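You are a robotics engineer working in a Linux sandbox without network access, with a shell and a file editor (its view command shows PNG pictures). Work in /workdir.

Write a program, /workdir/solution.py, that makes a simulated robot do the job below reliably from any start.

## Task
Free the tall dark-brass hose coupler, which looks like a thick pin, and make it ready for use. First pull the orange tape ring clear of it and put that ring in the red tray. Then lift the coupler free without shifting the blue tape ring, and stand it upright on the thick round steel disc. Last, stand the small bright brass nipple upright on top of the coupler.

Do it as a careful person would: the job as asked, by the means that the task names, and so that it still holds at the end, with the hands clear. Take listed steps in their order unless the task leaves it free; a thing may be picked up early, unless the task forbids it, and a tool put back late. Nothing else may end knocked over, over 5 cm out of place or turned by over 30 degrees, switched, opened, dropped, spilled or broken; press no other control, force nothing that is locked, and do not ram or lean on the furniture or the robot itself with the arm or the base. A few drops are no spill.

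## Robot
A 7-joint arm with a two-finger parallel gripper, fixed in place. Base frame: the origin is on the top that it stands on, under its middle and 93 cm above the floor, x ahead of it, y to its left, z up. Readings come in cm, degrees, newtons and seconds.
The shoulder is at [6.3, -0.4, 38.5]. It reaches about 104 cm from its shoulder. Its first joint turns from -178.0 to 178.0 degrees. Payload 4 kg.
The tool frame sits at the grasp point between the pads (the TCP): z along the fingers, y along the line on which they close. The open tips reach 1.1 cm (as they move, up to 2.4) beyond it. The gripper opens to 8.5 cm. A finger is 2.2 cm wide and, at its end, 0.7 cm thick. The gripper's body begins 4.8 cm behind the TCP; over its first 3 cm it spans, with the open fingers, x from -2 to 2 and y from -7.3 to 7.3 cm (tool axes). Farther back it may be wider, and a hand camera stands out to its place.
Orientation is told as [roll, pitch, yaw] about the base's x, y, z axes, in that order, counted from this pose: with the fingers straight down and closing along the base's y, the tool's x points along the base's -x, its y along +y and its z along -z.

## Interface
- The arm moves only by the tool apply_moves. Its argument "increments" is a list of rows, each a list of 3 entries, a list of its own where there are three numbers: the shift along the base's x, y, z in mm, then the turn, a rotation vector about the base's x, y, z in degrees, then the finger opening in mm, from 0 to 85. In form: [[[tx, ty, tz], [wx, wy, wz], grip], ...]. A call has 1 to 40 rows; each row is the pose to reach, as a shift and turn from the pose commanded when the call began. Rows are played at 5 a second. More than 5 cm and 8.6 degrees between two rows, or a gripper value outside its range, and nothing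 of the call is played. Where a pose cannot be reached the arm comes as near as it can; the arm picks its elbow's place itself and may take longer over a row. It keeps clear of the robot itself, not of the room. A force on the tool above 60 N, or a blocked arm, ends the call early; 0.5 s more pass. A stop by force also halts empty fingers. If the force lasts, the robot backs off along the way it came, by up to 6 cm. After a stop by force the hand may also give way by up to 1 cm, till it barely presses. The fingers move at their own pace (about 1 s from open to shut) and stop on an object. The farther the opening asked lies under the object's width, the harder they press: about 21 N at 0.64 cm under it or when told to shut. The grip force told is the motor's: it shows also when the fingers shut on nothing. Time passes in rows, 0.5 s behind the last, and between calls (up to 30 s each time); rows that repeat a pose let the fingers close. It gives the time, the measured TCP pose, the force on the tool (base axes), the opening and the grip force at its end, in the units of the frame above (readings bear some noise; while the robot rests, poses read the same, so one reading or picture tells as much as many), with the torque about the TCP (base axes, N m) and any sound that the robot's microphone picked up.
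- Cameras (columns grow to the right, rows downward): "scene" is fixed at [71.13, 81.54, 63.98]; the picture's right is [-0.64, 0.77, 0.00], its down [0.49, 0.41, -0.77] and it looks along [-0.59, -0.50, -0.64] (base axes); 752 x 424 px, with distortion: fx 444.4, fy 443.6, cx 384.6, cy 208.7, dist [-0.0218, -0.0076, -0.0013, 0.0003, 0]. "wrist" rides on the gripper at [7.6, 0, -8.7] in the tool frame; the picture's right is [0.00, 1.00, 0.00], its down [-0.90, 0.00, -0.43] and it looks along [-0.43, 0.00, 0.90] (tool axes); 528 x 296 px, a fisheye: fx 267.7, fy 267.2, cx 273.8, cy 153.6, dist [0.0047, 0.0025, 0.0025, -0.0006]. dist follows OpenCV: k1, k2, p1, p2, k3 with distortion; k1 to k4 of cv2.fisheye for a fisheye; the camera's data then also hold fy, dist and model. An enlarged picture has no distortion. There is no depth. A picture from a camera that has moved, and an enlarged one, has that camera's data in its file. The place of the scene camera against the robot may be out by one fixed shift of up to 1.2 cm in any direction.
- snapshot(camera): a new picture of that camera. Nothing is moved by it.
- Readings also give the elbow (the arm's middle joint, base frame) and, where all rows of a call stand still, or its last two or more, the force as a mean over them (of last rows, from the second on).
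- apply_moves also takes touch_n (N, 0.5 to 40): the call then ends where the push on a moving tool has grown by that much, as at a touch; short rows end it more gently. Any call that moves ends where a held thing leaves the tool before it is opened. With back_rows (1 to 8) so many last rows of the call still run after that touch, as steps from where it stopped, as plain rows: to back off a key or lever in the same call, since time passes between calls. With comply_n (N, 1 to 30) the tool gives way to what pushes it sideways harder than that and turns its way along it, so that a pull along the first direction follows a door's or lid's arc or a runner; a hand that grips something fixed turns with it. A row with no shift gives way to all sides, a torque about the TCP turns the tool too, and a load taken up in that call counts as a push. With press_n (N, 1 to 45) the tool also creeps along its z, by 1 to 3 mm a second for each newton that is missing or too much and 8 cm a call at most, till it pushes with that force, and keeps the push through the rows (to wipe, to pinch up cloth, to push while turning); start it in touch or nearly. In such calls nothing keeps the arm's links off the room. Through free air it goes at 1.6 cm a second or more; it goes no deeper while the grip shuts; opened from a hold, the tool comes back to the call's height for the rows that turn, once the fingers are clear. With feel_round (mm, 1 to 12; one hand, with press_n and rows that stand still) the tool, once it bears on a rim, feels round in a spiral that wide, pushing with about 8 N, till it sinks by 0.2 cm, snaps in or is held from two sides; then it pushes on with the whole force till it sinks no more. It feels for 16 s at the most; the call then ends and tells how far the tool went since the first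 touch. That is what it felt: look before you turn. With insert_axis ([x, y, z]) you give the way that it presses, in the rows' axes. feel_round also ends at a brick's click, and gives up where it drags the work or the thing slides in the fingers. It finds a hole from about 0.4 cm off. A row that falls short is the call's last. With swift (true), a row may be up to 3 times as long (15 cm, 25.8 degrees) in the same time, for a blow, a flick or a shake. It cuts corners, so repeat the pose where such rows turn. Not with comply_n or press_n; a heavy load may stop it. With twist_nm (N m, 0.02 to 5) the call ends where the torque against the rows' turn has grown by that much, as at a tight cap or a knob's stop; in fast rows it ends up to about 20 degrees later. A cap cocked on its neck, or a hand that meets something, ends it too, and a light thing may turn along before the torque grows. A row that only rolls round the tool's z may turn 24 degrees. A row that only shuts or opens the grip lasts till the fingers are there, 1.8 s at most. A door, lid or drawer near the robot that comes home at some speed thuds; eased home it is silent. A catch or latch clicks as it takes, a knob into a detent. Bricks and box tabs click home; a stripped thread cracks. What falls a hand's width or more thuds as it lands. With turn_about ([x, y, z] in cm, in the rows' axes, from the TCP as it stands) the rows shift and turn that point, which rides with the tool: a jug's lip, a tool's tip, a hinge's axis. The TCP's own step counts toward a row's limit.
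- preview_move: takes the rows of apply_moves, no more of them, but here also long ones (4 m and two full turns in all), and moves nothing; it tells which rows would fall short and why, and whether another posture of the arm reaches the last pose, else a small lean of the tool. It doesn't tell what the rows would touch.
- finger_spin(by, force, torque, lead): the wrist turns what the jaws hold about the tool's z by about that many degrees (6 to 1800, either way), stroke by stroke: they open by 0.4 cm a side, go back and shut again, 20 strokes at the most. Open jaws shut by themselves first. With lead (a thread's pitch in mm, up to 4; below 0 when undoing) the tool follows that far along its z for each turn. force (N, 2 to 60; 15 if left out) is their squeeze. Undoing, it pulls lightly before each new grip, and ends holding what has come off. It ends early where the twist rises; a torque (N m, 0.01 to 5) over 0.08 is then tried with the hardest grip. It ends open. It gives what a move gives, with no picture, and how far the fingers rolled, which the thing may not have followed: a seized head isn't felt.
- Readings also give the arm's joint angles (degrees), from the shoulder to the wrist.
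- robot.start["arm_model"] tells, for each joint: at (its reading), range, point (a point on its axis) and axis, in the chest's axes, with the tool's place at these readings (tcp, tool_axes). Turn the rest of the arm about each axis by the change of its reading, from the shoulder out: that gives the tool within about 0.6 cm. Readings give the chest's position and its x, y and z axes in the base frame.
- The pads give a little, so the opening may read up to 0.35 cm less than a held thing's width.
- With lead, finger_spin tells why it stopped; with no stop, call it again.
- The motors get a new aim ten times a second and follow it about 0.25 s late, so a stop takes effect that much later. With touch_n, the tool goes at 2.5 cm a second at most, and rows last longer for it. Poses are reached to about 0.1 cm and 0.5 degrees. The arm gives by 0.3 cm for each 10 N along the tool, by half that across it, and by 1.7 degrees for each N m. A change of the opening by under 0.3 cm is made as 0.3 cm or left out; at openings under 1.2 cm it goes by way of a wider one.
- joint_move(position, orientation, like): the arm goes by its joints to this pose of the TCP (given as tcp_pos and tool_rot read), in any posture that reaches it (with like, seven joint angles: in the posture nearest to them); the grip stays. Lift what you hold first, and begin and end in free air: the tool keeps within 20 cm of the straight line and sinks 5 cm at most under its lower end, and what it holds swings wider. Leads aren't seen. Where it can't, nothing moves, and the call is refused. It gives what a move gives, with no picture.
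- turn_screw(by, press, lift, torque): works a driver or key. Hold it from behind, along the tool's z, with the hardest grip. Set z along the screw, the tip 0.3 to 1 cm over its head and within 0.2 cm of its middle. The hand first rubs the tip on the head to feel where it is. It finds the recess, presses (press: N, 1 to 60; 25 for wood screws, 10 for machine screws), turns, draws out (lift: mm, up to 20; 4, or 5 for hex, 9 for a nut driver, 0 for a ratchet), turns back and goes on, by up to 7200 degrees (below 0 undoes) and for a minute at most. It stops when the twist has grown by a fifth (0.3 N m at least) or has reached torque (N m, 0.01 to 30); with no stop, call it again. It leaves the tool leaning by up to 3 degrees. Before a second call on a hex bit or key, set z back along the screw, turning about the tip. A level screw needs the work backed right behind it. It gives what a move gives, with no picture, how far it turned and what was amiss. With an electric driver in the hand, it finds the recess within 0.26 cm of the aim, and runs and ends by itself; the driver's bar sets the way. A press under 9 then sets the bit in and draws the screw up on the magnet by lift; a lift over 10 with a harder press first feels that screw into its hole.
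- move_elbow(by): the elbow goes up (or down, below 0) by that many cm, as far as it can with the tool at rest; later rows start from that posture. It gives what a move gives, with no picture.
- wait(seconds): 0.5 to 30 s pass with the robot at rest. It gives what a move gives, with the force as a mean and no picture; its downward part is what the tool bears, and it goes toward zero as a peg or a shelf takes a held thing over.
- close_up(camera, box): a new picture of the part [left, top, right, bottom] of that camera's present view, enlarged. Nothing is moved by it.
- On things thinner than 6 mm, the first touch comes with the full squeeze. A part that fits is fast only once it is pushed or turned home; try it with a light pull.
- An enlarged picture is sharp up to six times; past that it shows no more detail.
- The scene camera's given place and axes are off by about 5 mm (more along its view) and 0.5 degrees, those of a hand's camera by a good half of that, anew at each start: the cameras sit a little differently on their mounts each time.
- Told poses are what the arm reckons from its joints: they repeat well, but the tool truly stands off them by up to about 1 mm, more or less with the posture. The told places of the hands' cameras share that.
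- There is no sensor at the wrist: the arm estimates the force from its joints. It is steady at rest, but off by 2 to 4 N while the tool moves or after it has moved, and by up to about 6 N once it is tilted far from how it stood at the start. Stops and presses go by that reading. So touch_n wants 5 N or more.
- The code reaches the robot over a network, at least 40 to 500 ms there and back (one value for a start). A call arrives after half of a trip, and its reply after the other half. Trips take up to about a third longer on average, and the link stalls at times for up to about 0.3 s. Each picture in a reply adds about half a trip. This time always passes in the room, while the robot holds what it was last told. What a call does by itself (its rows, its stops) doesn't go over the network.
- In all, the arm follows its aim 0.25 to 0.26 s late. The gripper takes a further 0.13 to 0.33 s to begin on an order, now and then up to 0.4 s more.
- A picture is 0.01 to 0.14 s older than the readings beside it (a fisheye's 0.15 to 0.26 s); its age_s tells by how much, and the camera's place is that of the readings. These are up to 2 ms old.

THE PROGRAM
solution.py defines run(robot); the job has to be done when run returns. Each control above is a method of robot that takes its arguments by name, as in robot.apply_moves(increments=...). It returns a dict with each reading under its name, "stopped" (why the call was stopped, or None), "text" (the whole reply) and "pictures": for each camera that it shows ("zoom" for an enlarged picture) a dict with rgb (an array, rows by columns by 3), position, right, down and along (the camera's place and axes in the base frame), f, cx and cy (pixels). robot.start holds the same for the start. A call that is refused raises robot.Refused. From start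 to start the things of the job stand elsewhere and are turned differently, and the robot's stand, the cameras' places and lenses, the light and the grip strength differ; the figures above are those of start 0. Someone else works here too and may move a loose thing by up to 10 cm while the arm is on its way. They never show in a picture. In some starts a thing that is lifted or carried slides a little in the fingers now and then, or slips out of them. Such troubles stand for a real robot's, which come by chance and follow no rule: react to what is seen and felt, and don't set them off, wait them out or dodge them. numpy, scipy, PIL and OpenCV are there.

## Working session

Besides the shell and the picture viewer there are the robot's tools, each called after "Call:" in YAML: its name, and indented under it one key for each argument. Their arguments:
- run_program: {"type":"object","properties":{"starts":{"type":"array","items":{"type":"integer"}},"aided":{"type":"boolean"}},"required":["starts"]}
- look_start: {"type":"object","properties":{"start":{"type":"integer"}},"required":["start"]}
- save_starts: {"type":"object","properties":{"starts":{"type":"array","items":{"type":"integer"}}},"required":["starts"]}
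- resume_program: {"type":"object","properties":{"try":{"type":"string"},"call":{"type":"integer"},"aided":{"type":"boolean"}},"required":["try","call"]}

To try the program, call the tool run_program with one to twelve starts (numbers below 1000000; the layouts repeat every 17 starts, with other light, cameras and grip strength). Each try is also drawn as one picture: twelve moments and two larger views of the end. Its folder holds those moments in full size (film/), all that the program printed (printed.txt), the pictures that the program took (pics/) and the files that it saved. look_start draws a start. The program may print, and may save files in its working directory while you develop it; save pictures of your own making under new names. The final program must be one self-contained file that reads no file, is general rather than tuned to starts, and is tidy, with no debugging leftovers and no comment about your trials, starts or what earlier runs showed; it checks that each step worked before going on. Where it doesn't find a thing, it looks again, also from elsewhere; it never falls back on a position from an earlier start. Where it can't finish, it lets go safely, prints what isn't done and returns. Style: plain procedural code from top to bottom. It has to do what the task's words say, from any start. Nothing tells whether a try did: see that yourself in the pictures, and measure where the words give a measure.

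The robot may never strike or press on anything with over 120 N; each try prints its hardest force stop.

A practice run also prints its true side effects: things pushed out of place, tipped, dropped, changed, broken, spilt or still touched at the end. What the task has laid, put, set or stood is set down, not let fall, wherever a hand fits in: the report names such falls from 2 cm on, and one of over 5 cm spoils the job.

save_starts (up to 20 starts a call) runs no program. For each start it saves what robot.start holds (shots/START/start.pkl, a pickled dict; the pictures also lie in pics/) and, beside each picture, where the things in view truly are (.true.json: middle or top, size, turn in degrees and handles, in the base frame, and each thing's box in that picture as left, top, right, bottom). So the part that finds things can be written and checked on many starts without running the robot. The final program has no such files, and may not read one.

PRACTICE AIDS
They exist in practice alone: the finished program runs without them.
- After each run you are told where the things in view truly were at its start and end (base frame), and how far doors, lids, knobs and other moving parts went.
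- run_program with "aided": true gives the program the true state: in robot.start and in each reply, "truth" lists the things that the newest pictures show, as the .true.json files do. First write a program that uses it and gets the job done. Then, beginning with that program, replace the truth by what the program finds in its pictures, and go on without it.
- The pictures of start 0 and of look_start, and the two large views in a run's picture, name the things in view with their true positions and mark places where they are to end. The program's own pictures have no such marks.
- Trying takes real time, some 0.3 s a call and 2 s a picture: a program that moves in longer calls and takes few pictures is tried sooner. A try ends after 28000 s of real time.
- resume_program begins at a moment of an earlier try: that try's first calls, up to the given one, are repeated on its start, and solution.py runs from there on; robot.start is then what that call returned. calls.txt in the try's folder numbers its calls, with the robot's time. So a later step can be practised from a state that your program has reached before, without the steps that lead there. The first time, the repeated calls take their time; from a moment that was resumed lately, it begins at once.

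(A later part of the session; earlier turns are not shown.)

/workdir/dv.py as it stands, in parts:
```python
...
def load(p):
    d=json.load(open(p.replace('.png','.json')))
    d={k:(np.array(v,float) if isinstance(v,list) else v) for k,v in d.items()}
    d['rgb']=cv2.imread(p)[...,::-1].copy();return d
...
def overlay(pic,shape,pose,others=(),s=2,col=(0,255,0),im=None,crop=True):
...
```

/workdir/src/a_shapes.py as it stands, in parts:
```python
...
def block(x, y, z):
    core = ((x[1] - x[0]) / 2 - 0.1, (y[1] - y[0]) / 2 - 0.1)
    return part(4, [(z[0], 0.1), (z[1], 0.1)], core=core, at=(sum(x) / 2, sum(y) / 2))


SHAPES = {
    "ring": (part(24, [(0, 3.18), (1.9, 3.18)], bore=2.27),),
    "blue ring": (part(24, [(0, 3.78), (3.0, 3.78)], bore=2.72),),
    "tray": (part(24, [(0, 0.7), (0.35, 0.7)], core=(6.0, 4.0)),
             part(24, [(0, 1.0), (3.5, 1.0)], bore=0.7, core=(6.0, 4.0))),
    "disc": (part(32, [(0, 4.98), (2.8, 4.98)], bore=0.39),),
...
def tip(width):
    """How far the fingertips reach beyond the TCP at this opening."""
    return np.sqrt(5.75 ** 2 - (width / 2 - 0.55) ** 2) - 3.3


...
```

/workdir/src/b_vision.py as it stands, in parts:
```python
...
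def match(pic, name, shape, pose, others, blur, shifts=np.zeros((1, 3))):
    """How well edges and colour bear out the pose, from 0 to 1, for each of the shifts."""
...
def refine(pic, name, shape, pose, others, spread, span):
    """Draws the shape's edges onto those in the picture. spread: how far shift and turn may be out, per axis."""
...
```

```bash
cd /workdir && cat src/b_vision.py && cat dv.py && cat t3.py && cat solution.py && cat info.py mont.py
```

```text
# ---------------------------------------------------------------- fitting shapes to pictures

def project(pic, points):
    """Pixel (column, row) of points in the base frame."""
    c = (points - pic["position"]) @ np.column_stack([pic["right"], pic["down"], pic["along"]])
    x, y = c[..., 0] / np.maximum(c[..., 2], 0.01), c[..., 1] / np.maximum(c[..., 2], 0.01)
    if pic.get("model") == "fisheye":
        r = np.hypot(x, y) + 1e-9
        a = np.arctan(r)
        scale = a * np.polyval([*pic["dist"][::-1], 1], a * a) / r
        x, y = x * scale, y * scale
    elif pic.get("model") == "radial":
        k1, k2, p1, p2, k3 = pic["dist"]
        r2 = np.minimum(x * x + y * y, 1.5)
        scale = np.polyval([k3, k2, k1, 1], r2)
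        x, y = (x * scale + 2 * p1 * x * y + p2 * (r2 + 2 * x * x),
                y * scale + 2 * p2 * x * y + p1 * (r2 + 2 * y * y))
    return np.stack([pic["cx"] + pic["f"] * x, pic["cy"] + pic.get("fy", pic["f"]) * y], axis=-1)


def in_view(pic, pixels):
    return np.all((pixels > 2) & (pixels < np.array(pic["rgb"].shape[1::-1]) - 3), axis=-1)


def read(image, pixels):
    """Values of an image at the pixels, 0 outside of it."""
    padded = np.clip(np.rint(pixels), -1, image.shape[1::-1]).astype(int)
    inside = np.all((padded >= 0) & (padded < image.shape[1::-1]), axis=-1)
    return image[padded[..., 1] * inside, padded[..., 0] * inside] * inside


def pixels_per_cm(pic, point):
    return pic["f"] / np.linalg.norm(point - pic["position"])


def colour_mask(pic, name):
    if name not in pic["cache"]:
        smooth = cv2.GaussianBlur(pic["rgb"].astype(np.float32) / 255, (0, 0), 0.7)
        hue, sat, val = cv2.split(cv2.cvtColor(smooth, cv2.COLOR_RGB2HSV))
        mat = (hue > 170) & (hue < 220) & (sat > 0.08) & (sat < 0.55) & (val > 0.45)
        pic["cache"].update({
            "ring": (hue > 8) & (hue < 33) & (sat > 0.5) & (val > 0.3),
            "blue ring": (hue > 212) & (hue < 250) & (sat > 0.5) & (val > 0.2),
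            "tray": ((hue > 338) | (hue < 12)) & (sat > 0.5) & (val > 0.1),
            "disc": (sat < 0.36) & (val > 0.2) & ((hue > 205) | (sat < 0.12)),
            "coupler": (hue > 22) & (hue < 100) & (sat > 0.36) | (val < 0.33),
            "nipple": (hue > 26) & (hue < 66) & (sat > 0.4),
            "pads": (val < 0.55) & (sat < 0.4) | (val < 0.15),
            "mat": mat,
            "bare": mat | (hue > 10) & (hue < 50) & (sat < 0.62) & (val > 0.4) | (sat < 0.12) & (val > 0.8)})
    return pic["cache"][name]


def gradients(pic):
    """Products of the colour gradients: xx, yy, xy."""
    if "gradients" not in pic["cache"]:
        smooth = cv2.GaussianBlur(np.sqrt(pic["rgb"].astype(np.float32) + 8), (0, 0), 0.9)
        gx, gy = cv2.Sobel(smooth, -1, 1, 0) / 8, cv2.Sobel(smooth, -1, 0, 1) / 8
        pic["cache"]["gradients"] = np.dstack([(gx * gx).sum(2), (gy * gy).sum(2), (gx * gy).sum(2)])
    return pic["cache"]["gradients"]


def edge_field(pic, blur):
    """Per pixel, the doubled direction of the edge nearby as a complex number, of length 1 at a clear edge."""
    blur = round(max(blur, 0.7), 1)
    if blur not in pic["cache"]:
        products = gradients(pic)
        unit = products / (products[..., 0] + products[..., 1] + 0.05)[..., None]
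        xx, yy, xy = cv2.split(cv2.GaussianBlur(unit, (0, 0), blur))
        pic["cache"][blur] = (xx - yy + 2j * xy) / (xx + yy + 0.5 / (1 + blur)) * (1 + 0.5 / (1 + blur))
    return pic["cache"][blur]


def visible(pic, shape, pose, others):
    """The edge points, their tangents and the face points of a shape that the camera can see."""
    size = max(np.hypot(*core) + profile[0][1] + profile[-1][0] / 4 for _, profile, _, core, _ in shape)
    faces, edges = mesh(shape, size / 5)[1], mesh(shape, size / 12)[2]
    eye = to_own(pose, pic["position"])
    first, second = (np.sum((eye - edges[:, 0]) * edges[:, i], axis=1) > 0 for i in (2, 3))
    sharp = np.sum(edges[:, 2] * edges[:, 3], axis=1) < 0.85
    edges = edges[(first != second) | first & sharp]
    faces = faces[np.sum((eye - faces[:, 0]) * faces[:, 1], axis=1) > 0.3 * np.linalg.norm(eye)]
    points = np.vstack([edges[:, 0] + 0.015 * (edges[:, 2] + edges[:, 3]), faces[:, 0] + 0.03 * faces[:, 1]])
    rays = (eye - points) / np.linalg.norm(eye - points, axis=1)[:, None]
    path = points[:, None] + rays[:, None] * np.geomspace(0.12, 8.0, 22)[:, None]
    seen = distance(shape, path).min(axis=1) > -0.005
    for other, place in others:
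        seen &= distance(other, to_own(place, to_base(pose, path))).min(axis=1) > 0.04
    edges, faces = edges[seen[:len(edges)]], faces[seen[len(edges):]]
    return to_base(pose, edges[:, 0]), edges[:, 1] @ pose[1].T, to_base(pose, faces[:, 0]), seen.mean()


def edge_normals(pic, points, tangents):
    along = project(pic, points + 0.01 * tangents) - project(pic, points)
    return along[:, ::-1] * (1, -1) / (np.linalg.norm(along, axis=1)[:, None] + 1e-9)


def match(pic, name, shape, pose, others, blur, shifts=np.zeros((1, 3))):
    """How well edges and colour bear out the pose, from 0 to 1, for each of the shifts."""
    points, tangents, faces, share = visible(pic, shape, pose, others)
    if len(points) < 20 or len(faces) < 5:
        return np.zeros(len(shifts))
    doubled = (edge_normals(pic, points, tangents) @ (1, -1j)) ** 2
    pixels = project(pic, points + shifts[:, None])
    counted = np.maximum(in_view(pic, pixels).sum(axis=1), 0.6 * len(points))
    edge = (read(edge_field(pic, blur * pixels_per_cm(pic, pose[0])), pixels) * doubled).real.sum(axis=1) / counted
    pixels = project(pic, faces + shifts[:, None])
    colour = read(colour_mask(pic, name), pixels).sum(axis=1) / (in_view(pic, pixels).sum(axis=1) + 1)
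    return edge * np.minimum(colour / 0.55, 1) * min(share / 0.2, 1)


def refine(pic, name, shape, pose, others, spread, span):
    """Draws the shape's edges onto those in the picture. spread: how far shift and turn may be out, per axis."""
    middle = np.array([0, 0, shape[-1][1][-1][0] / 2])
    change = np.zeros(6)
    scale = pixels_per_cm(pic, pose[0])
    for reach in np.maximum(np.geomspace(span, 0.05, 4) * scale, 1.5):
        points, tangents = visible(pic, shape, pose, others)[:2]
        if len(points) < 20:
            break
        points, tangents = to_own(pose, points), tangents @ pose[1]
        offsets = np.linspace(-reach, reach, 2 * int(max(reach, 10)) + 1)
        for _ in range(3):
            at, centre = to_base(pose, points), to_base(pose, middle)
            pixels, normals = project(pic, at), edge_normals(pic, at, tangents @ pose[1].T)
            probes = (pixels[:, None] + offsets[:, None] * normals[:, None]).astype(np.float32)
            xx, yy, xy = cv2.split(cv2.remap(gradients(pic), probes, None, cv2.INTER_LINEAR))
            nx, ny = normals[:, :1], normals[:, 1:]
            across = np.sqrt(np.maximum(nx * nx * xx + ny * ny * yy + 2 * nx * ny * xy, 0))
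            peak = (across > np.roll(across, 1, 1)) & (across >= np.roll(across, -1, 1)) & (across ** 2 > 0.8 * (xx + yy))
            peak[:, [0, -1]] = False
            merit = peak * across ** 2 / (across ** 2 + 0.1) * np.exp(-(offsets / reach) ** 2)
            miss, weight = offsets[merit.argmax(axis=1)], merit.max(axis=1) * in_view(pic, pixels)
            motions = [np.broadcast_to(e, at.shape) for e in np.eye(3)]
            motions += [np.cross(np.radians(e), at - centre) for e in np.eye(3)]
            slopes = np.column_stack([np.sum((project(pic, at + 0.01 * m) - pixels) * normals, axis=1) * 100
                                      for m in motions])
            prior = np.diag((0.6 * reach / np.asarray(spread)) ** 2)
            step = np.zeros(6)
            for _ in range(3):
                trust = weight / (1 + ((miss - slopes @ step) / (0.4 * reach)) ** 2)
                step = np.linalg.solve(slopes.T * trust @ slopes + prior, slopes.T * trust @ miss - prior @ change)
            change += step
            axes = turn(step[3:]) @ pose[1]
            pose = centre + step[:3] - axes @ middle, axes
    return pose, match(pic, name, shape, pose, others, 0.02)[0]


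import numpy as np, cv2, json, glob, pickle
from scipy.spatial.transform import Rotation as Rot
def load(p):
    d=json.load(open(p.replace('.png','.json')))
    d={k:(np.array(v,float) if isinstance(v,list) else v) for k,v in d.items()}
    d['rgb']=cv2.imread(p)[...,::-1].copy();return d
def ray(pic,u,v):
    return pic['along']+pic['right']*(u-pic['cx'])/pic['f']+pic['down']*(v-pic['cy'])/pic['f']
def pj(pic,P):
    d=np.asarray(P)-pic['position'];z=d@pic['along']
    return np.stack([pic['cx']+pic['f']*(d@pic['right'])/z,pic['cy']+pic['f']*(d@pic['down'])/z],-1)
import core as K
def L(p):
    d=load(p);d['cache']={};return d
def overlay(pic,shape,pose,others=(),s=2,col=(0,255,0),im=None,crop=True):
    if im is None: im=cv2.resize((255*(pic['rgb']/255.)**0.75).astype(np.uint8),None,fx=s,fy=s,interpolation=cv2.INTER_CUBIC)
    P=K.visible(pic,shape,pose,others)[0];q=(K.project(pic,P)+.5)*s-.5
    for a in q:
        if abs(a).max()<1e4: cv2.circle(im,(int(a[0]*16),int(a[1]*16)),16,col,-1,cv2.LINE_AA,4)
    if crop:
        c=(q.min(0)+q.max(0))/2;r=int((q.max(0)-q.min(0)).max()*.58)
        return cv2.getRectSubPix(im,(2*r,2*r),tuple(map(float,c)))
    return im
def sheet(ims,cols,W,out='m.png'):
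    ims=[cv2.resize(i,(W,W),interpolation=cv2.INTER_AREA if i.shape[0]>W else cv2.INTER_CUBIC) for i in ims]
    while len(ims)%cols: ims.append(ims[0]*0)
    cv2.imwrite(out,np.vstack([np.hstack(ims[i:i+cols]) for i in range(0,len(ims),cols)])[...,::-1])
from dv import *
R0=np.diag([-1.,1,-1])
ims=[]
for s in (0,11):
    O=pickle.load(open(f'runs/006_start{s}/out.pkl','rb'))
    for o in O:
        if o['tag'] in('open','mid'):
            pic=o['pic'];pic['cache']={};R=Rot.from_euler('xyz',o['r']['tool_rot'],degrees=True).as_matrix()@R0
            pose=(np.array(o['r']['tcp_pos']),R);print(pic['rgb'].shape,pic['f'],o['r'])
            im=cv2.resize((255*(pic['rgb']/255.)**0.5).astype(np.uint8),None,fx=1.8,fy=1.8,interpolation=cv2.INTER_CUBIC)
            ims.append(overlay(pic,K.pads(o['r']['grip_width']),pose,s=1.8,im=im,crop=False))
cv2.imwrite('m.png',np.hstack([np.vstack(ims[:2]),np.vstack(ims[2:])])[...,::-1])
import numpy as np, pickle
from scipy.spatial.transform import Rotation as Rot
R0=np.diag([-1.,1,-1]); UP=np.array([0,0,1.])
def rot_of(r): return Rot.from_euler('xyz',r['tool_rot'],degrees=True).as_matrix()@R0
def frame(head,lean):
    h,l=np.radians([head,lean]);u=np.array([np.cos(h),np.sin(h),0])
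    z=np.sin(l)*u-np.cos(l)*UP;x=np.cos(l)*u+np.sin(l)*UP
    return np.column_stack([x,np.cross(z,x),z])
S={};OUT=[]
def go(robot,p,R,g,step=3.0,**kw):
    p=np.array(p,float);p0=np.array(S['r']['tcp_pos']);Ra=rot_of(S['r'])
    w=Rot.from_matrix(R@Ra.T).as_rotvec(degrees=True)
    n=int(max(1,np.ceil(np.linalg.norm(p-p0)/step),np.ceil(np.linalg.norm(w)/8)))
    S['r']=robot.apply_moves(increments=[[list((p-p0)*10*k/n),list(w*k/n),g] for k in list(range(1,n+1))+[n]],**kw)
def shot(robot,tag,box):
    z=robot.close_up(camera='wrist',box=box)
    OUT.append(dict(tag=tag,pic=z['pictures']['zoom'],r={k:S['r'][k] for k in ('tcp_pos','tool_rot','grip_width')},truth=z['truth']))
def run(robot):
    S['r']=robot.start
    T={t['name']:np.array(t['centre']) for t in robot.start['truth']}
    c=T['hose coupler'];a=np.degrees(np.arctan2(c[1],c[0]-6))
    shot(robot,'start',[140,170,410,280])
    go(robot,[c[0],c[1],14],frame(a+80,0),85);shot(robot,'v1',[200,70,350,220])
    go(robot,[c[0],c[1],14],frame(a-80,0),85);shot(robot,'v2',[200,70,350,220])
    go(robot,[c[0],c[1],14],frame(a,0),85);shot(robot,'v3',[200,70,350,220])
    go(robot,[c[0],c[1],24],frame(a,30),85);shot(robot,'open',[140,170,410,280])
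    go(robot,[c[0],c[1],24],frame(a,30),40);shot(robot,'mid',[195,150,355,280])
    pickle.dump(OUT,open('out.pkl','wb'))
import pickle,json,sys
for i in map(int,sys.argv[1:]):
    s=pickle.load(open(f'shots/{i}/start.pkl','rb'))
    t=json.load(open(f'shots/{i}/pics/000_scene.true.json'))
    print('==',i,s['tcp_pos'],s['tool_rot'],s['joint angles'],'cam',s['pictures']['scene']['position'],s['pictures']['scene']['f'], s['pictures']['wrist']['f'])
    for th in sorted(t['things'],key=lambda a:a['name']):
        if any(k in th['name'] for k in ['coupler','nipple','orange','tray','flange']):
            print('   ',th['name'][:20].ljust(20),th.get('centre'),th.get('size'),th.get('yaw'),th.get('foot_top_z'))
import sys,cv2,numpy as np
out=sys.argv[1];cols=int(sys.argv[2]);W=int(sys.argv[3])
ims=[]
for f in sys.argv[4:]:
    im=cv2.imread(f);h,w=im.shape[:2]
    if w>h and 'zoom' in f: im=im[:,(w-h)//2:(w+h)//2];w=h
    s=W/max(h,w);im=cv2.resize(im,(int(w*s),int(h*s)),interpolation=cv2.INTER_AREA if s<1 else cv2.INTER_CUBIC)
    cv2.putText(im,f.split('/')[-1][:-4],(3,14),0,0.45,(0,255,0),1);ims.append(im)
H=max(i.shape[0] for i in ims)
ims=[np.pad(i,((0,H-i.shape[0]),(0,W-i.shape[1]),(0,0))) for i in ims]
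while len(ims)%cols: ims.append(ims[0]*0)
cv2.imwrite(out,np.vstack([np.hstack(ims[i:i+cols]) for i in range(0,len(ims),cols)]))
```

View /workdir/m.png

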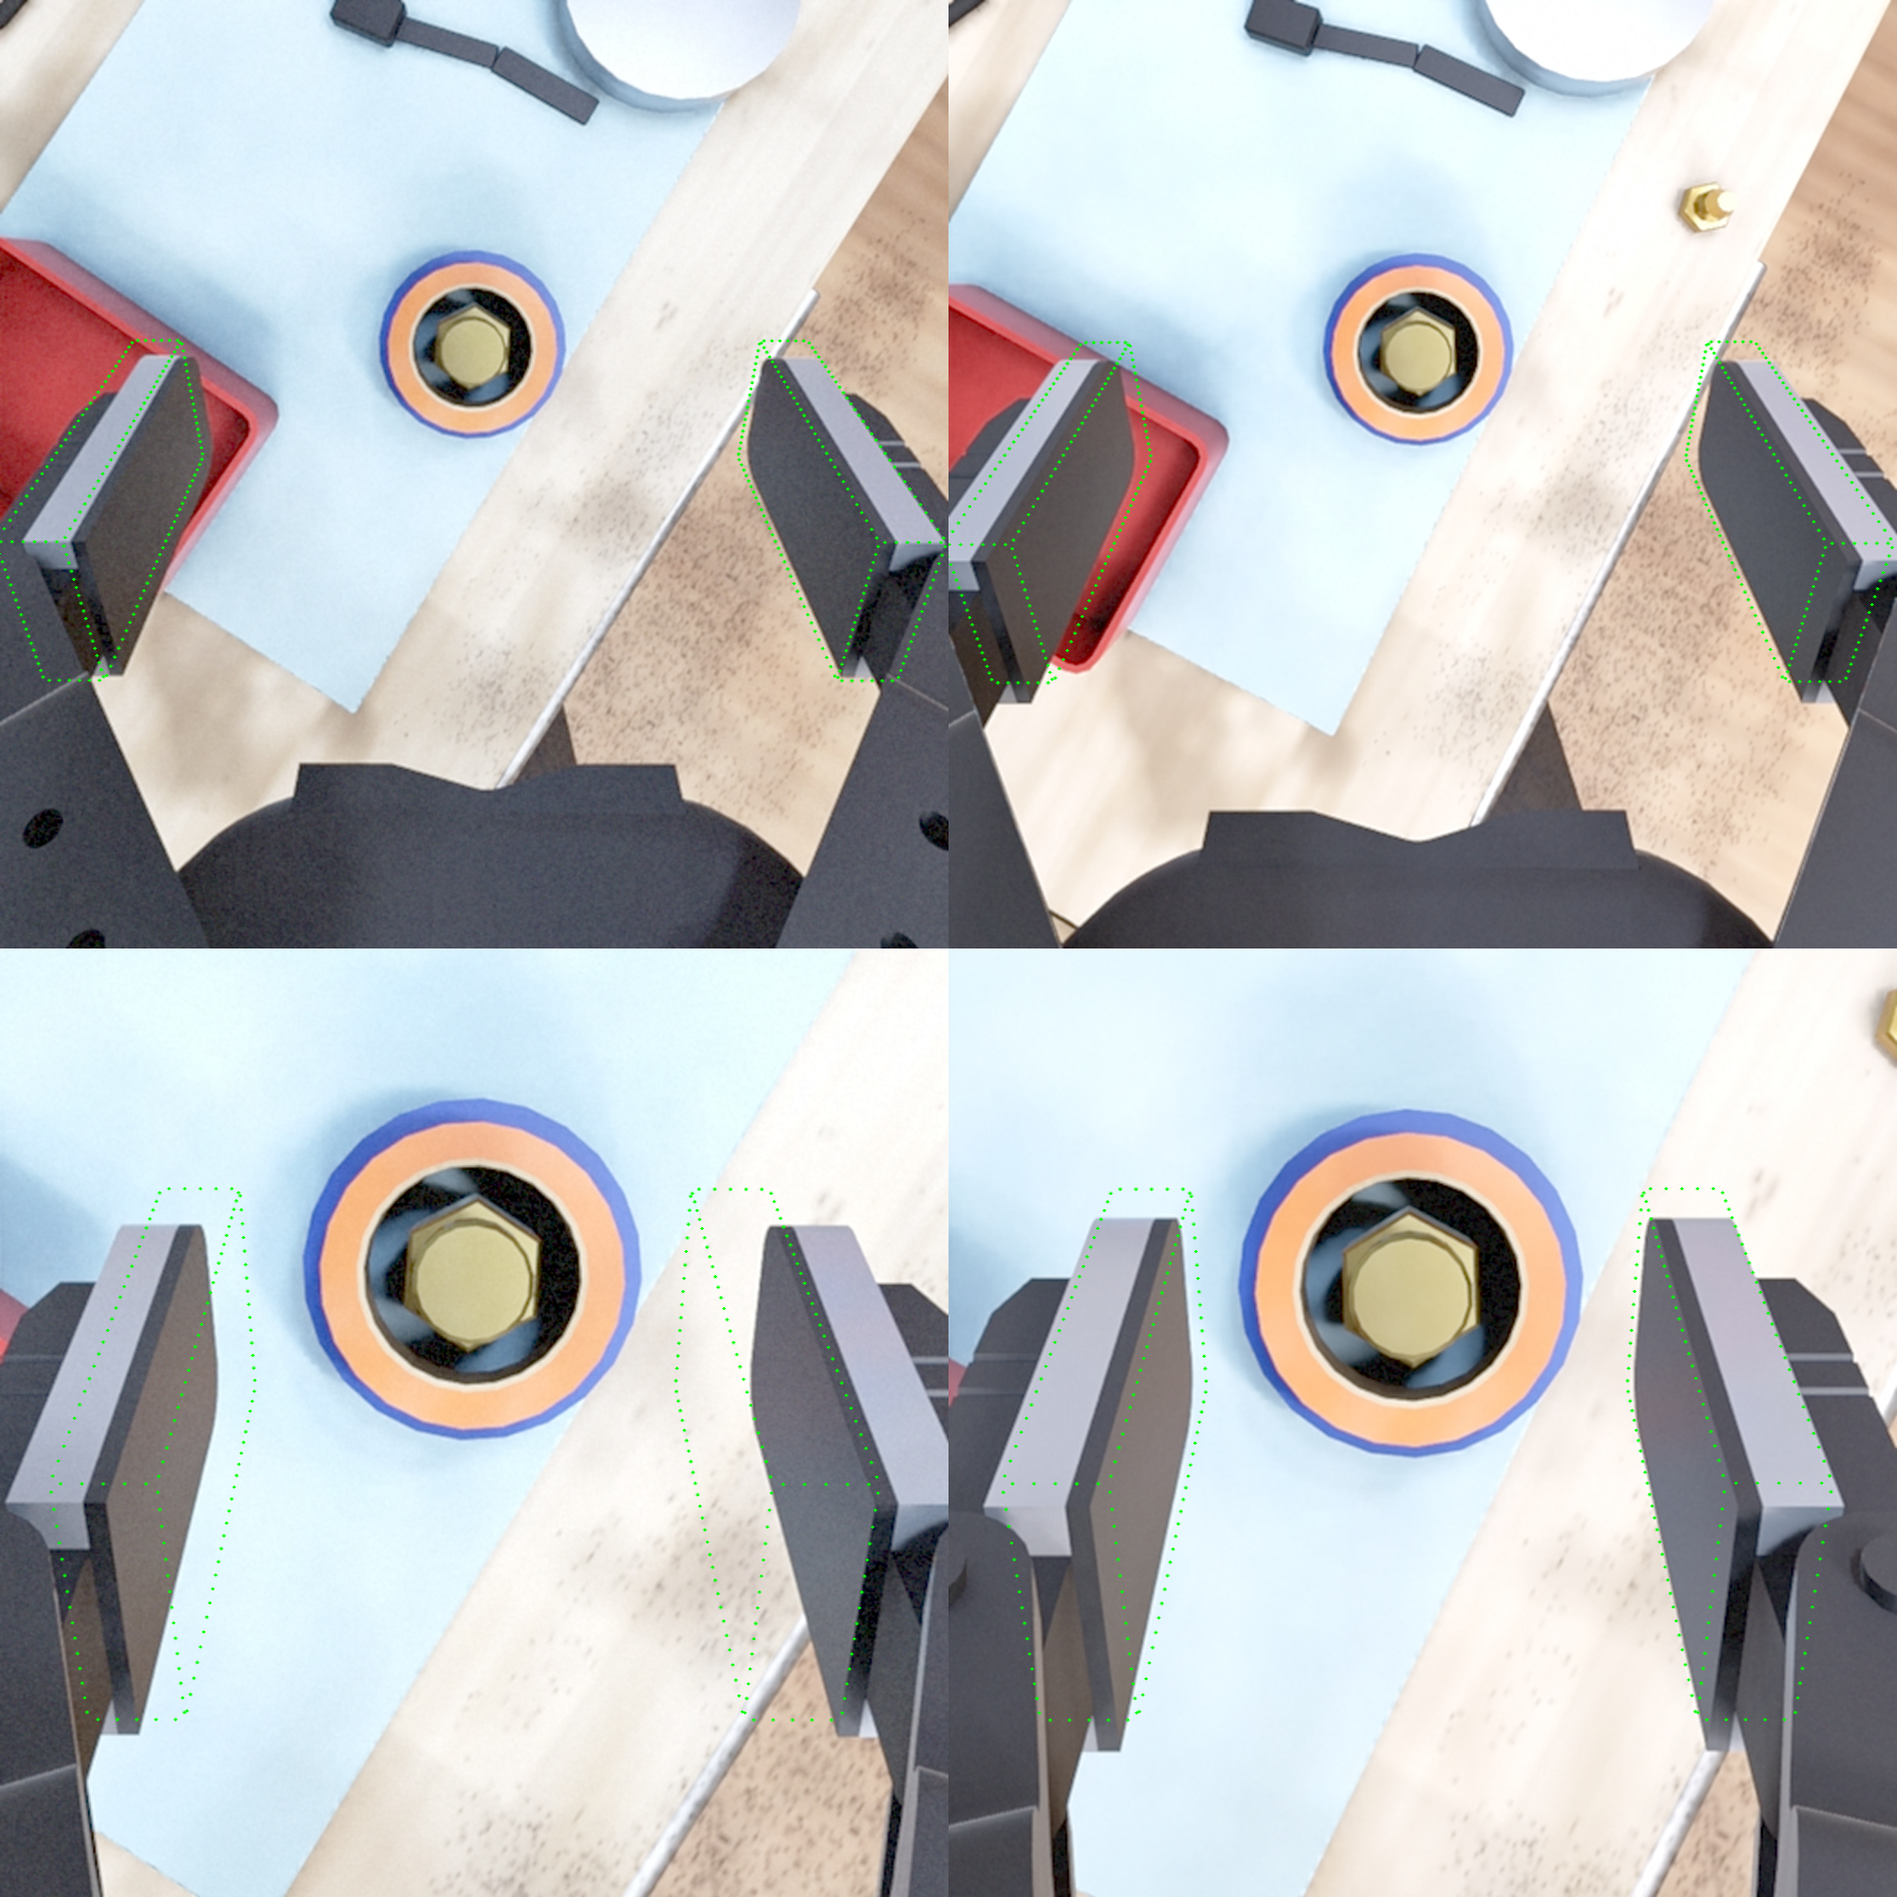

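View /workdir/start0/pics/000_scene.png

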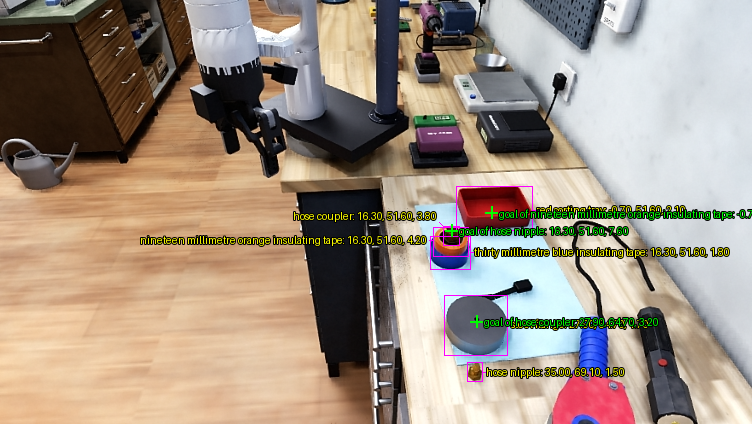

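```bash
cd /workdir && python3 - <<'E'
import pickle,json
s=pickle.load(open('shots/0/start.pkl','rb'))
print(s.keys())
for c in s['pictures']:
    print({k:v for k,v in s['pictures'][c].items() if k!='rgb'})
print(json.dumps(json.load(open('shots/0/pics/000_scene.true.json')))[:2600])
O=pickle.load(open('runs/006_start0/out.pkl','rb'))
print({k:v for k,v in O[1]['pic'].items() if k!='rgb'})
print(O[1]['truth'][:2])
E
nproc; free -g; cat runs/006_start0/calls.txt
```

```text
dict_keys(['stopped', 'text', 't', 'tcp_pos', 'tool_rot', 'ft_force', 'ft_torque', 'grip_width', 'finger_force', 'joint angles', 'elbow', 'chest position', 'chest axes', 'pictures', 'arm_model'])
{'position': array([71.13, 81.54, 63.98]), 'right': array([-0.6437,  0.7653,  0.    ]), 'down': array([ 0.4876,  0.4101, -0.7708]), 'along': array([-0.5899, -0.4961, -0.6371]), 'f': 444.4, 'cx': 384.6, 'cy': 208.7, 'fy': 443.6, 'dist': array([-0.0218, -0.0076, -0.0013,  0.0003,  0.    ]), 'model': 'radial', 'age_s': 0.019}
{'position': array([35.33, 31.82, 37.13]), 'right': array([ 0.e+00,  1.e+00, -7.e-04]), 'down': array([9.026e-01, 2.000e-04, 4.305e-01]), 'along': array([ 4.305e-01, -6.000e-04, -9.026e-01]), 'f': 267.7, 'cx': 273.8, 'cy': 153.6, 'fy': 267.2, 'dist': array([ 0.0047,  0.0025,  0.0025, -0.0006]), 'model': 'fisheye', 'age_s': 0.203}
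{"time_s": 0.0, "things": [{"name": "nineteen millimetre orange insulating tape", "centre": [16.3, 51.6, 4.2], "size": [6.4, 6.4, 1.9], "yaw": -45.0, "tilt": 0, "foot_top_z": [3.3, 5.2], "box": [433, 227, 468, 256]}, {"name": "red sorting tray", "centre": [-0.7, 51.6, 2.1], "size": [14.0, 10.0, 3.5], "yaw": -45.0, "tilt": 0, "foot_top_z": [0.3, 3.8], "box": [456, 186, 532, 230]}, {"name": "hose coupler", "centre": [16.3, 51.6, 3.8], "size": [3.2, 2.8, 7.0], "yaw": -45.0, "tilt": 0, "foot_top_z": [0.3, 7.3], "box": [443, 226, 459, 245]}, {"name": "steel flange", "centre": [27.9, 64.7, 1.7], "size": [10.0, 10.0, 2.8], "yaw": -45.0, "tilt": 0, "foot_top_z": [0.3, 3.1], "box": [444, 295, 507, 355]}, {"name": "hose nipple", "centre": [35.0, 69.1, 1.5], "size": [2.3, 2.0, 3.0], "yaw": -99.0, "tilt": 0, "foot_top_z": [0.0, 3.0], "box": [467, 362, 482, 381]}, {"name": "thirty millimetre blue insulating tape", "centre": [16.3, 51.6, 1.8], "size": [7.6, 7.6, 3.0], "yaw": -45.0, "tilt": 0, "foot_top_z": [0.3, 3.3], "box": [430, 236, 470, 269]}]}
{'position': array([ 9.12, 54.35, 22.6 ]), 'right': array([3.588e-01, 9.334e-01, 7.000e-04]), 'down': array([ 0.8402, -0.3233,  0.4353]), 'along': array([ 0.4067, -0.1556, -0.9003]), 'f': 887.3, 'cx': 259.5, 'cy': 295.7, 'age_s': 0.18}
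[{'name': 'nineteen millimetre orange insulating tape', 'centre': [16.3, 51.6, 4.2], 'size': [6.4, 6.4, 1.9], 'yaw': -45.0, 'tilt': 0, 'foot_top_z': [3.3, 5.2]}, {'name': 'red sorting tray', 'centre': [-0.7, 51.6, 2.1], 'size': [14.0, 10.0, 3.5], 'yaw': -45.0, 'tilt': 0, 'foot_top_z': [0.3, 3.8]}]
2
               total        used        free      shared  buff/cache   available
Mem:               3           0           3           0           0           3
Swap:              0           0           0
1 0.1 s close_up
2 3.5 s apply_moves
3 3.5 s close_up
4 8.5 s apply_moves
5 8.5 s close_up
6 11.5 s apply_moves
7 11.6 s close_up
8 13.2 s apply_moves
9 13.2 s close_up
10 14.2 s apply_moves
11 14.2 s close_up
```

```bash
cd /workdir && cat src/a_shapes.py src/b_vision.py > core.py && cat > t4.py <<'E'
from dv import *
R0=np.diag([-1.,1,-1])
I=np.eye(3)
def fit(pic,name,shape,pose,others,rng=0.6):
    g=np.arange(-rng,rng+.01,0.1)
    sh=np.array([a*pic['right']+b*pic['down'] for a in g for b in g])
    m=K.match(pic,name,shape,pose,others,0.08,sh)
    pose=(pose[0]+sh[m.argmax()],pose[1])
    return K.refine(pic,name,shape,pose,others,[.5,.5,.5,.01,.01,.01],0.25)
def pads2(width,dz=0):
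    w,t=width/2,K.tip(width)+dz
    return tuple(K.block((-1.1,1.1),y,(t-3.75,t)) for y in ((w,w+0.65),(-w-0.65,-w)))
ims=[]
for s in (0,9,11,15):
    O=pickle.load(open(f'runs/006_start{s}/out.pkl','rb'))
    print('start',s)
    T={}
    for o in O:
        for t in o['truth']:T[t['name']]=t
    ring=[t for n,t in T.items() if 'orange' in n][0]
    c=np.array([*ring['centre'][:2],3.3])
    A=[];B=[]
    for o in O:
        pic=o['pic'];pic['cache']={};R=Rot.from_euler('xyz',o['r']['tool_rot'],degrees=True).as_matrix()@R0
        tcp=np.array(o['r']['tcp_pos'])
        if o['tag'] in('v1','v2','v3'):
            p,q=fit(pic,'ring',K.SHAPES['ring'],(c,I),[(K.SHAPES['coupler'],(c-[0,0,3],I))])
            print(' ',o['tag'],'err tool',((p[0]-c)@R).round(2),round(q,2))
            A.append(np.hstack([I[:,:2],R]));B.append(p[0]-c)
        if o['tag'] in('start','open'):
            sh=pads2(o['r']['grip_width'])
            p,q=fit(pic,'pads',sh,(tcp,R),[])
            print(' ',o['tag'],'pads',((p[0]-tcp)@R).round(2),round(q,2),o['r']['grip_width'], ((pic['position']-tcp)@R).round(2))
            im=cv2.resize((255*(pic['rgb']/255.)**0.5).astype(np.uint8),None,fx=1.8,fy=1.8,interpolation=cv2.INTER_CUBIC)
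            if o['tag']=='start':ims.append(overlay(pic,sh,p,s=1.8,im=im,crop=False)[300:750])
    x=np.linalg.lstsq(np.vstack(A),np.hstack(B),rcond=None)[0];print('  multi',x.round(2))
cv2.imwrite('m.png',np.hstack([np.vstack(ims[:2]),np.vstack(ims[2:])])[...,::-1])
E
python3 t4.py
```

```text
start 0
  start pads [-0.09  0.13  0.13] 0.59 8.51 [ 7.63 -0.01 -8.66]
  v1 err tool [-0.08  0.2   0.04] 0.5
  v2 err tool [-0.15  0.17  0.12] 0.91
  v3 err tool [-0.11  0.07  0.12] 0.9
  open pads [-0.13  0.14  0.13] 0.62 8.51 [ 7.6  -0.01 -8.66]
  multi [-0.05  0.03 -0.12  0.17  0.09]
start 9
  start pads [-0.37  0.29 -0.07] 0.67 8.52 [ 7.61  0.01 -8.66]
  v1 err tool [-0.31  0.34 -0.15] 0.89
  v2 err tool [-0.41  0.18 -0.13] 0.91
  v3 err tool [-0.32  0.23 -0.1 ] 0.89
  open pads [-0.29  0.3  -0.09] 0.69 8.52 [ 7.67  0.01 -8.7 ]
  multi [-0.02  0.08 -0.38  0.27 -0.13]
start 11
  start pads [-0.13  0.19 -0.06] 0.41 8.5 [ 7.62 -0.02 -8.65]
  v1 err tool [ 0.14 -0.09 -0.45] 0.58
  v2 err tool [ 0.18  0.01 -0.43] 0.92
  v3 err tool [ 0.11 -0.05 -0.42] 0.91
  open pads [-0.16  0.22 -0.08] 0.54 8.5 [ 7.61 -0.01 -8.66]
  multi [ 0.   -0.05  0.16 -0.05 -0.43]
start 15
  start pads [-0.21  0.03  0.13] 0.47 8.5 [ 7.63  0.04 -8.67]
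  v1 err tool [-0.28  0.04  0.5 ] 0.64
  v2 err tool [-0.21  0.    0.51] 0.92
  v3 err tool [-0.25  0.04  0.53] 0.91
  open pads [-0.16 -0.01  0.14] 0.47 8.5 [ 7.69 -0.03 -8.65]
  multi [ 0.04  0.01 -0.25  0.01  0.51]
```

View /workdir/m.png

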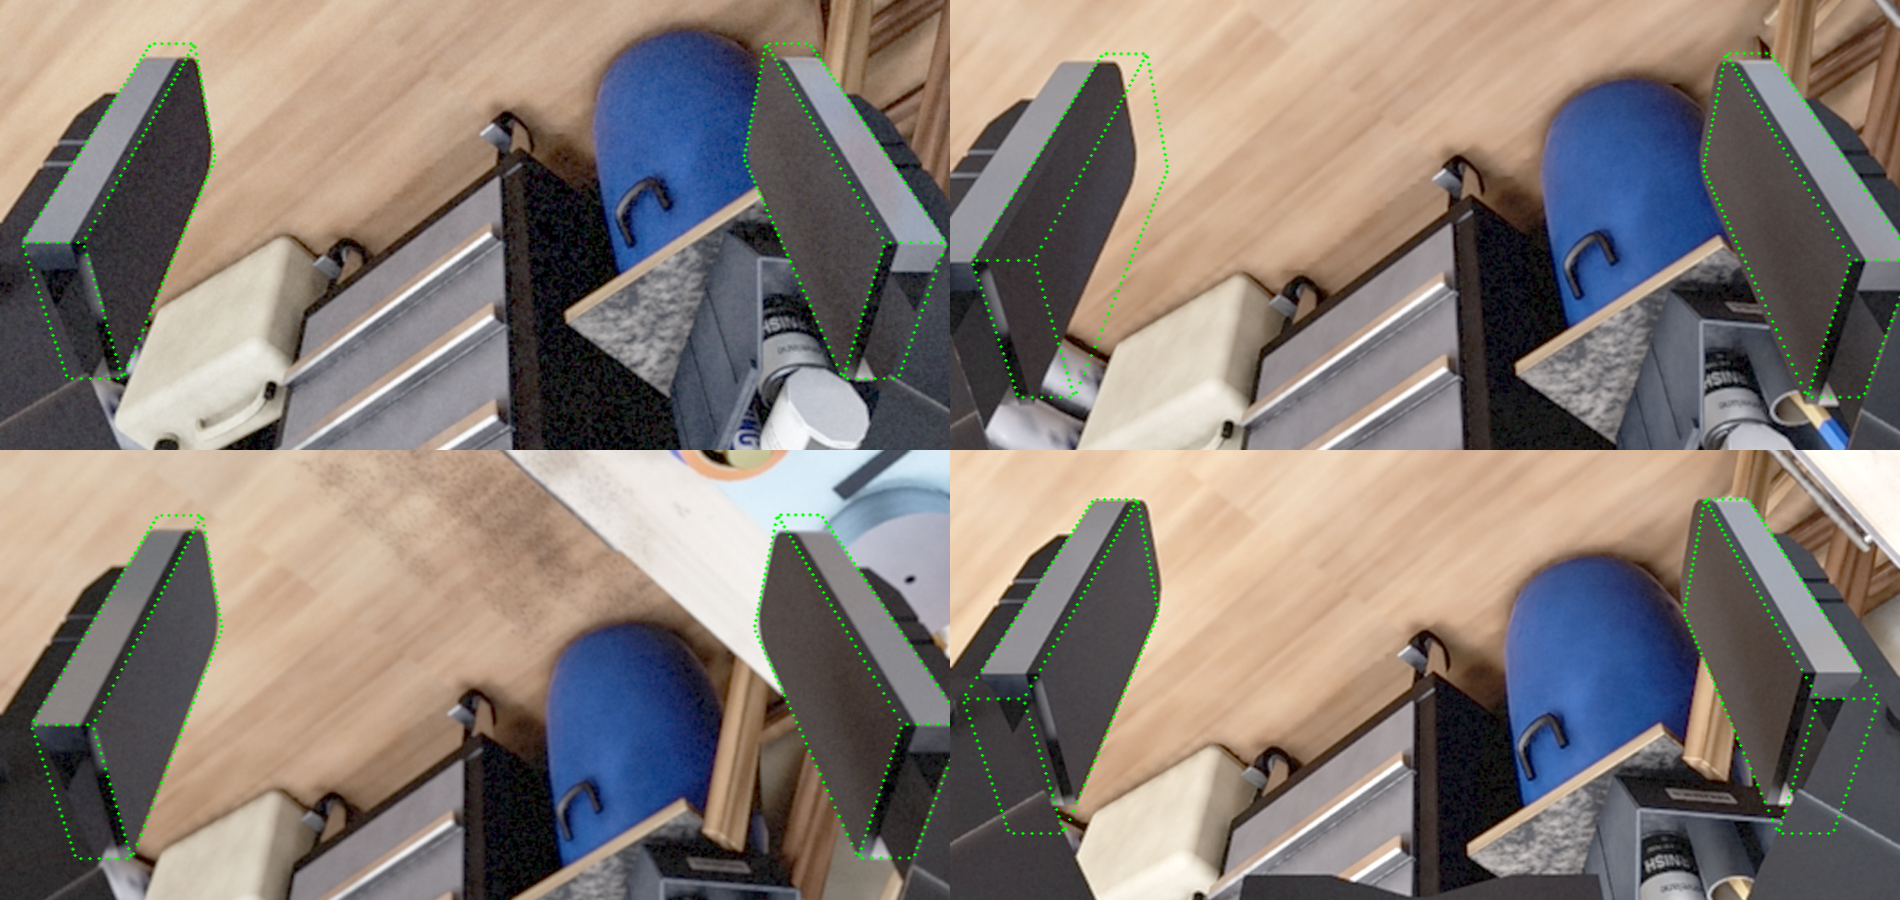

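```bash
cd /workdir && cat > t5.py <<'E'
from dv import *
import time
from scipy.optimize import minimize
R0=np.diag([-1.,1,-1]);I=np.eye(3)
E={0:[-.12,.17,.09],9:[-.38,.27,-.13],11:[.16,-.05,-.43],15:[-.25,.01,.51]}
def pads2(width,th=0.65,dz=0,ln=3.75,hx=1.1,dw=0):
    w,t=width/2+dw,K.tip(width)+dz
    return tuple(K.block((-hx,hx),y,(t-ln,t)) for y in ((w,w+th),(-w-th,-w)))
D=[]
for s in E:
    O=pickle.load(open(f'runs/006_start{s}/out.pkl','rb'))
    for o in O:
        if o['tag'] in('start','open'):
            pic=o['pic'];pic['cache']={};R=Rot.from_euler('xyz',o['r']['tool_rot'],degrees=True).as_matrix()@R0
            D.append((s,pic,np.array(o['r']['tcp_pos']),R))
g=np.arange(-.8,.81,.1);G=np.array([(a,b,c) for a in g for b in g for c in g])
ims=[]
for par in [(0.65,0,3.75,1.1,0),(0.65,-.1,3.65,1.1,0),(0.65,-.15,3.6,1.1,0),(0.7,-.1,3.65,1.1,0),(0.75,-.1,3.65,1.1,-.05)]:
    print(par);ims=[] if par[0]==0.65 and par[1]==-.1 else ims
    for s,pic,tcp,R in D:
        sh=pads2(8.5,*par);t0=time.time()
        m=K.match(pic,'pads',sh,(tcp,R),[],0.05,G@R.T)
        p,q=K.refine(pic,'pads',sh,(tcp+R@G[m.argmax()],R),[],[.5,.5,.5,.01,.01,.01],0.1)
        print('  ',s,(G[m.argmax()]-E[s]).round(2),m.max().round(2),((p[0]-tcp)@R-E[s]).round(2),round(q,2),round(time.time()-t0,2))
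        if par[0]==0.65 and par[1]==-.1:
            im=cv2.resize((255*(pic['rgb']/255.)**0.5).astype(np.uint8),None,fx=1.8,fy=1.8,interpolation=cv2.INTER_CUBIC)
            ims.append(overlay(pic,sh,p,s=1.8,im=im,crop=False)[300:750])
cv2.imwrite('m.png',np.hstack([np.vstack(ims[0:4:2]),np.vstack(ims[4:8:2])])[...,::-1])
E
python3 t5.py
```

```text
(0.65, 0, 3.75, 1.1, 0)
   0 [ 0.02 -0.07  0.01] 0.5 [ 0.03 -0.04  0.03] 0.58 0.82
   0 [ 0.02 -0.07  0.01] 0.54 [-0.   -0.03  0.03] 0.62 0.63
   9 [0.08 0.03 0.03] 0.59 [0.03 0.02 0.04] 0.66 0.62
   9 [0.08 0.03 0.03] 0.63 [0.1  0.03 0.02] 0.68 0.64
   11 [ 0.14 -0.05  0.03] 0.58 [ 0.07 -0.02  0.03] 0.66 0.63
   11 [0.04 0.05 0.03] 0.65 [0.06 0.02 0.03] 0.74 0.53
   15 [ 0.05 -0.01 -0.01] 0.56 [ 0.04  0.02 -0.01] 0.65 0.53
   15 [ 0.05 -0.01  0.09] 0.57 [ 0.09 -0.02  0.01] 0.63 0.59
(0.65, -0.1, 3.65, 1.1, 0)
   0 [ 0.02 -0.07  0.01] 0.51 [ 0.03 -0.04  0.04] 0.6 0.52
   0 [ 0.02 -0.07  0.01] 0.56 [-0.   -0.03  0.04] 0.64 0.47
   9 [0.08 0.03 0.03] 0.6 [0.03 0.02 0.06] 0.67 0.48
   9 [0.08 0.03 0.03] 0.65 [0.1  0.03 0.04] 0.7 0.5
   11 [ 0.14 -0.05  0.03] 0.6 [ 0.07 -0.02  0.04] 0.67 0.65
   11 [0.04 0.05 0.03] 0.67 [0.06 0.02 0.05] 0.77 0.49
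   15 [ 0.05 -0.01 -0.01] 0.58 [ 0.04  0.02 -0.  ] 0.67 0.48
   15 [ 0.05 -0.01  0.09] 0.59 [ 0.09 -0.03  0.02] 0.65 0.48
(0.65, -0.15, 3.6, 1.1, 0)
   0 [ 0.02 -0.07  0.01] 0.51 [ 0.03 -0.04  0.04] 0.6 0.61
   0 [ 0.02 -0.07  0.01] 0.56 [ 0.   -0.03  0.03] 0.63 0.51
   9 [-0.02  0.03  0.03] 0.61 [0.03 0.02 0.06] 0.67 0.51
   9 [0.08 0.03 0.03] 0.66 [0.1  0.03 0.04] 0.71 0.48
   11 [ 0.14 -0.05  0.03] 0.6 [ 0.07 -0.02  0.04] 0.67 0.57
   11 [0.04 0.05 0.03] 0.68 [0.06 0.02 0.04] 0.77 0.51
   15 [ 0.05 -0.01 -0.01] 0.59 [ 0.04  0.02 -0.  ] 0.67 0.63
   15 [ 0.05 -0.01  0.09] 0.6 [ 0.09 -0.03  0.01] 0.65 0.44
(0.7, -0.1, 3.65, 1.1, 0)
   0 [ 0.02 -0.07  0.01] 0.48 [-0.02 -0.03  0.05] 0.57 0.79
   0 [-0.08 -0.07  0.11] 0.52 [-0.05 -0.03  0.05] 0.61 0.5
   9 [-0.02  0.03  0.03] 0.59 [-0.    0.03  0.06] 0.66 0.49
   9 [0.08 0.03 0.03] 0.63 [0.07 0.04 0.03] 0.68 0.49
   11 [ 0.04 -0.05  0.03] 0.56 [ 0.02 -0.02  0.06] 0.63 0.51
   11 [0.04 0.05 0.03] 0.63 [0.04 0.02 0.04] 0.72 0.93
   15 [-0.05 -0.01 -0.01] 0.55 [0.01 0.02 0.  ] 0.64 0.62
   15 [ 0.05 -0.01  0.09] 0.57 [ 0.04 -0.03  0.03] 0.63 0.63
(0.75, -0.1, 3.65, 1.1, -0.05)
   0 [ 0.32 -0.07 -0.19] 0.43 [ 0.32 -0.04 -0.24] 0.44 0.68
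   0 [ 0.12  0.03 -0.09] 0.46 [ 0.18  0.03 -0.15] 0.45 0.57
   9 [0.08 0.03 0.03] 0.51 [ 0.11  0.03 -0.02] 0.5 0.52
   9 [0.08 0.03 0.03] 0.54 [ 0.18  0.03 -0.05] 0.53 0.58
   11 [ 0.34 -0.05 -0.07] 0.5 [ 0.34 -0.01 -0.03] 0.51 0.63
   11 [ 0.14  0.05 -0.07] 0.53 [ 0.15  0.02 -0.03] 0.56 0.53
   15 [ 0.05 -0.01 -0.11] 0.5 [ 0.11  0.02 -0.08] 0.5 0.54
   15 [ 0.15 -0.01 -0.01] 0.51 [ 0.18 -0.02 -0.06] 0.49 0.54
```

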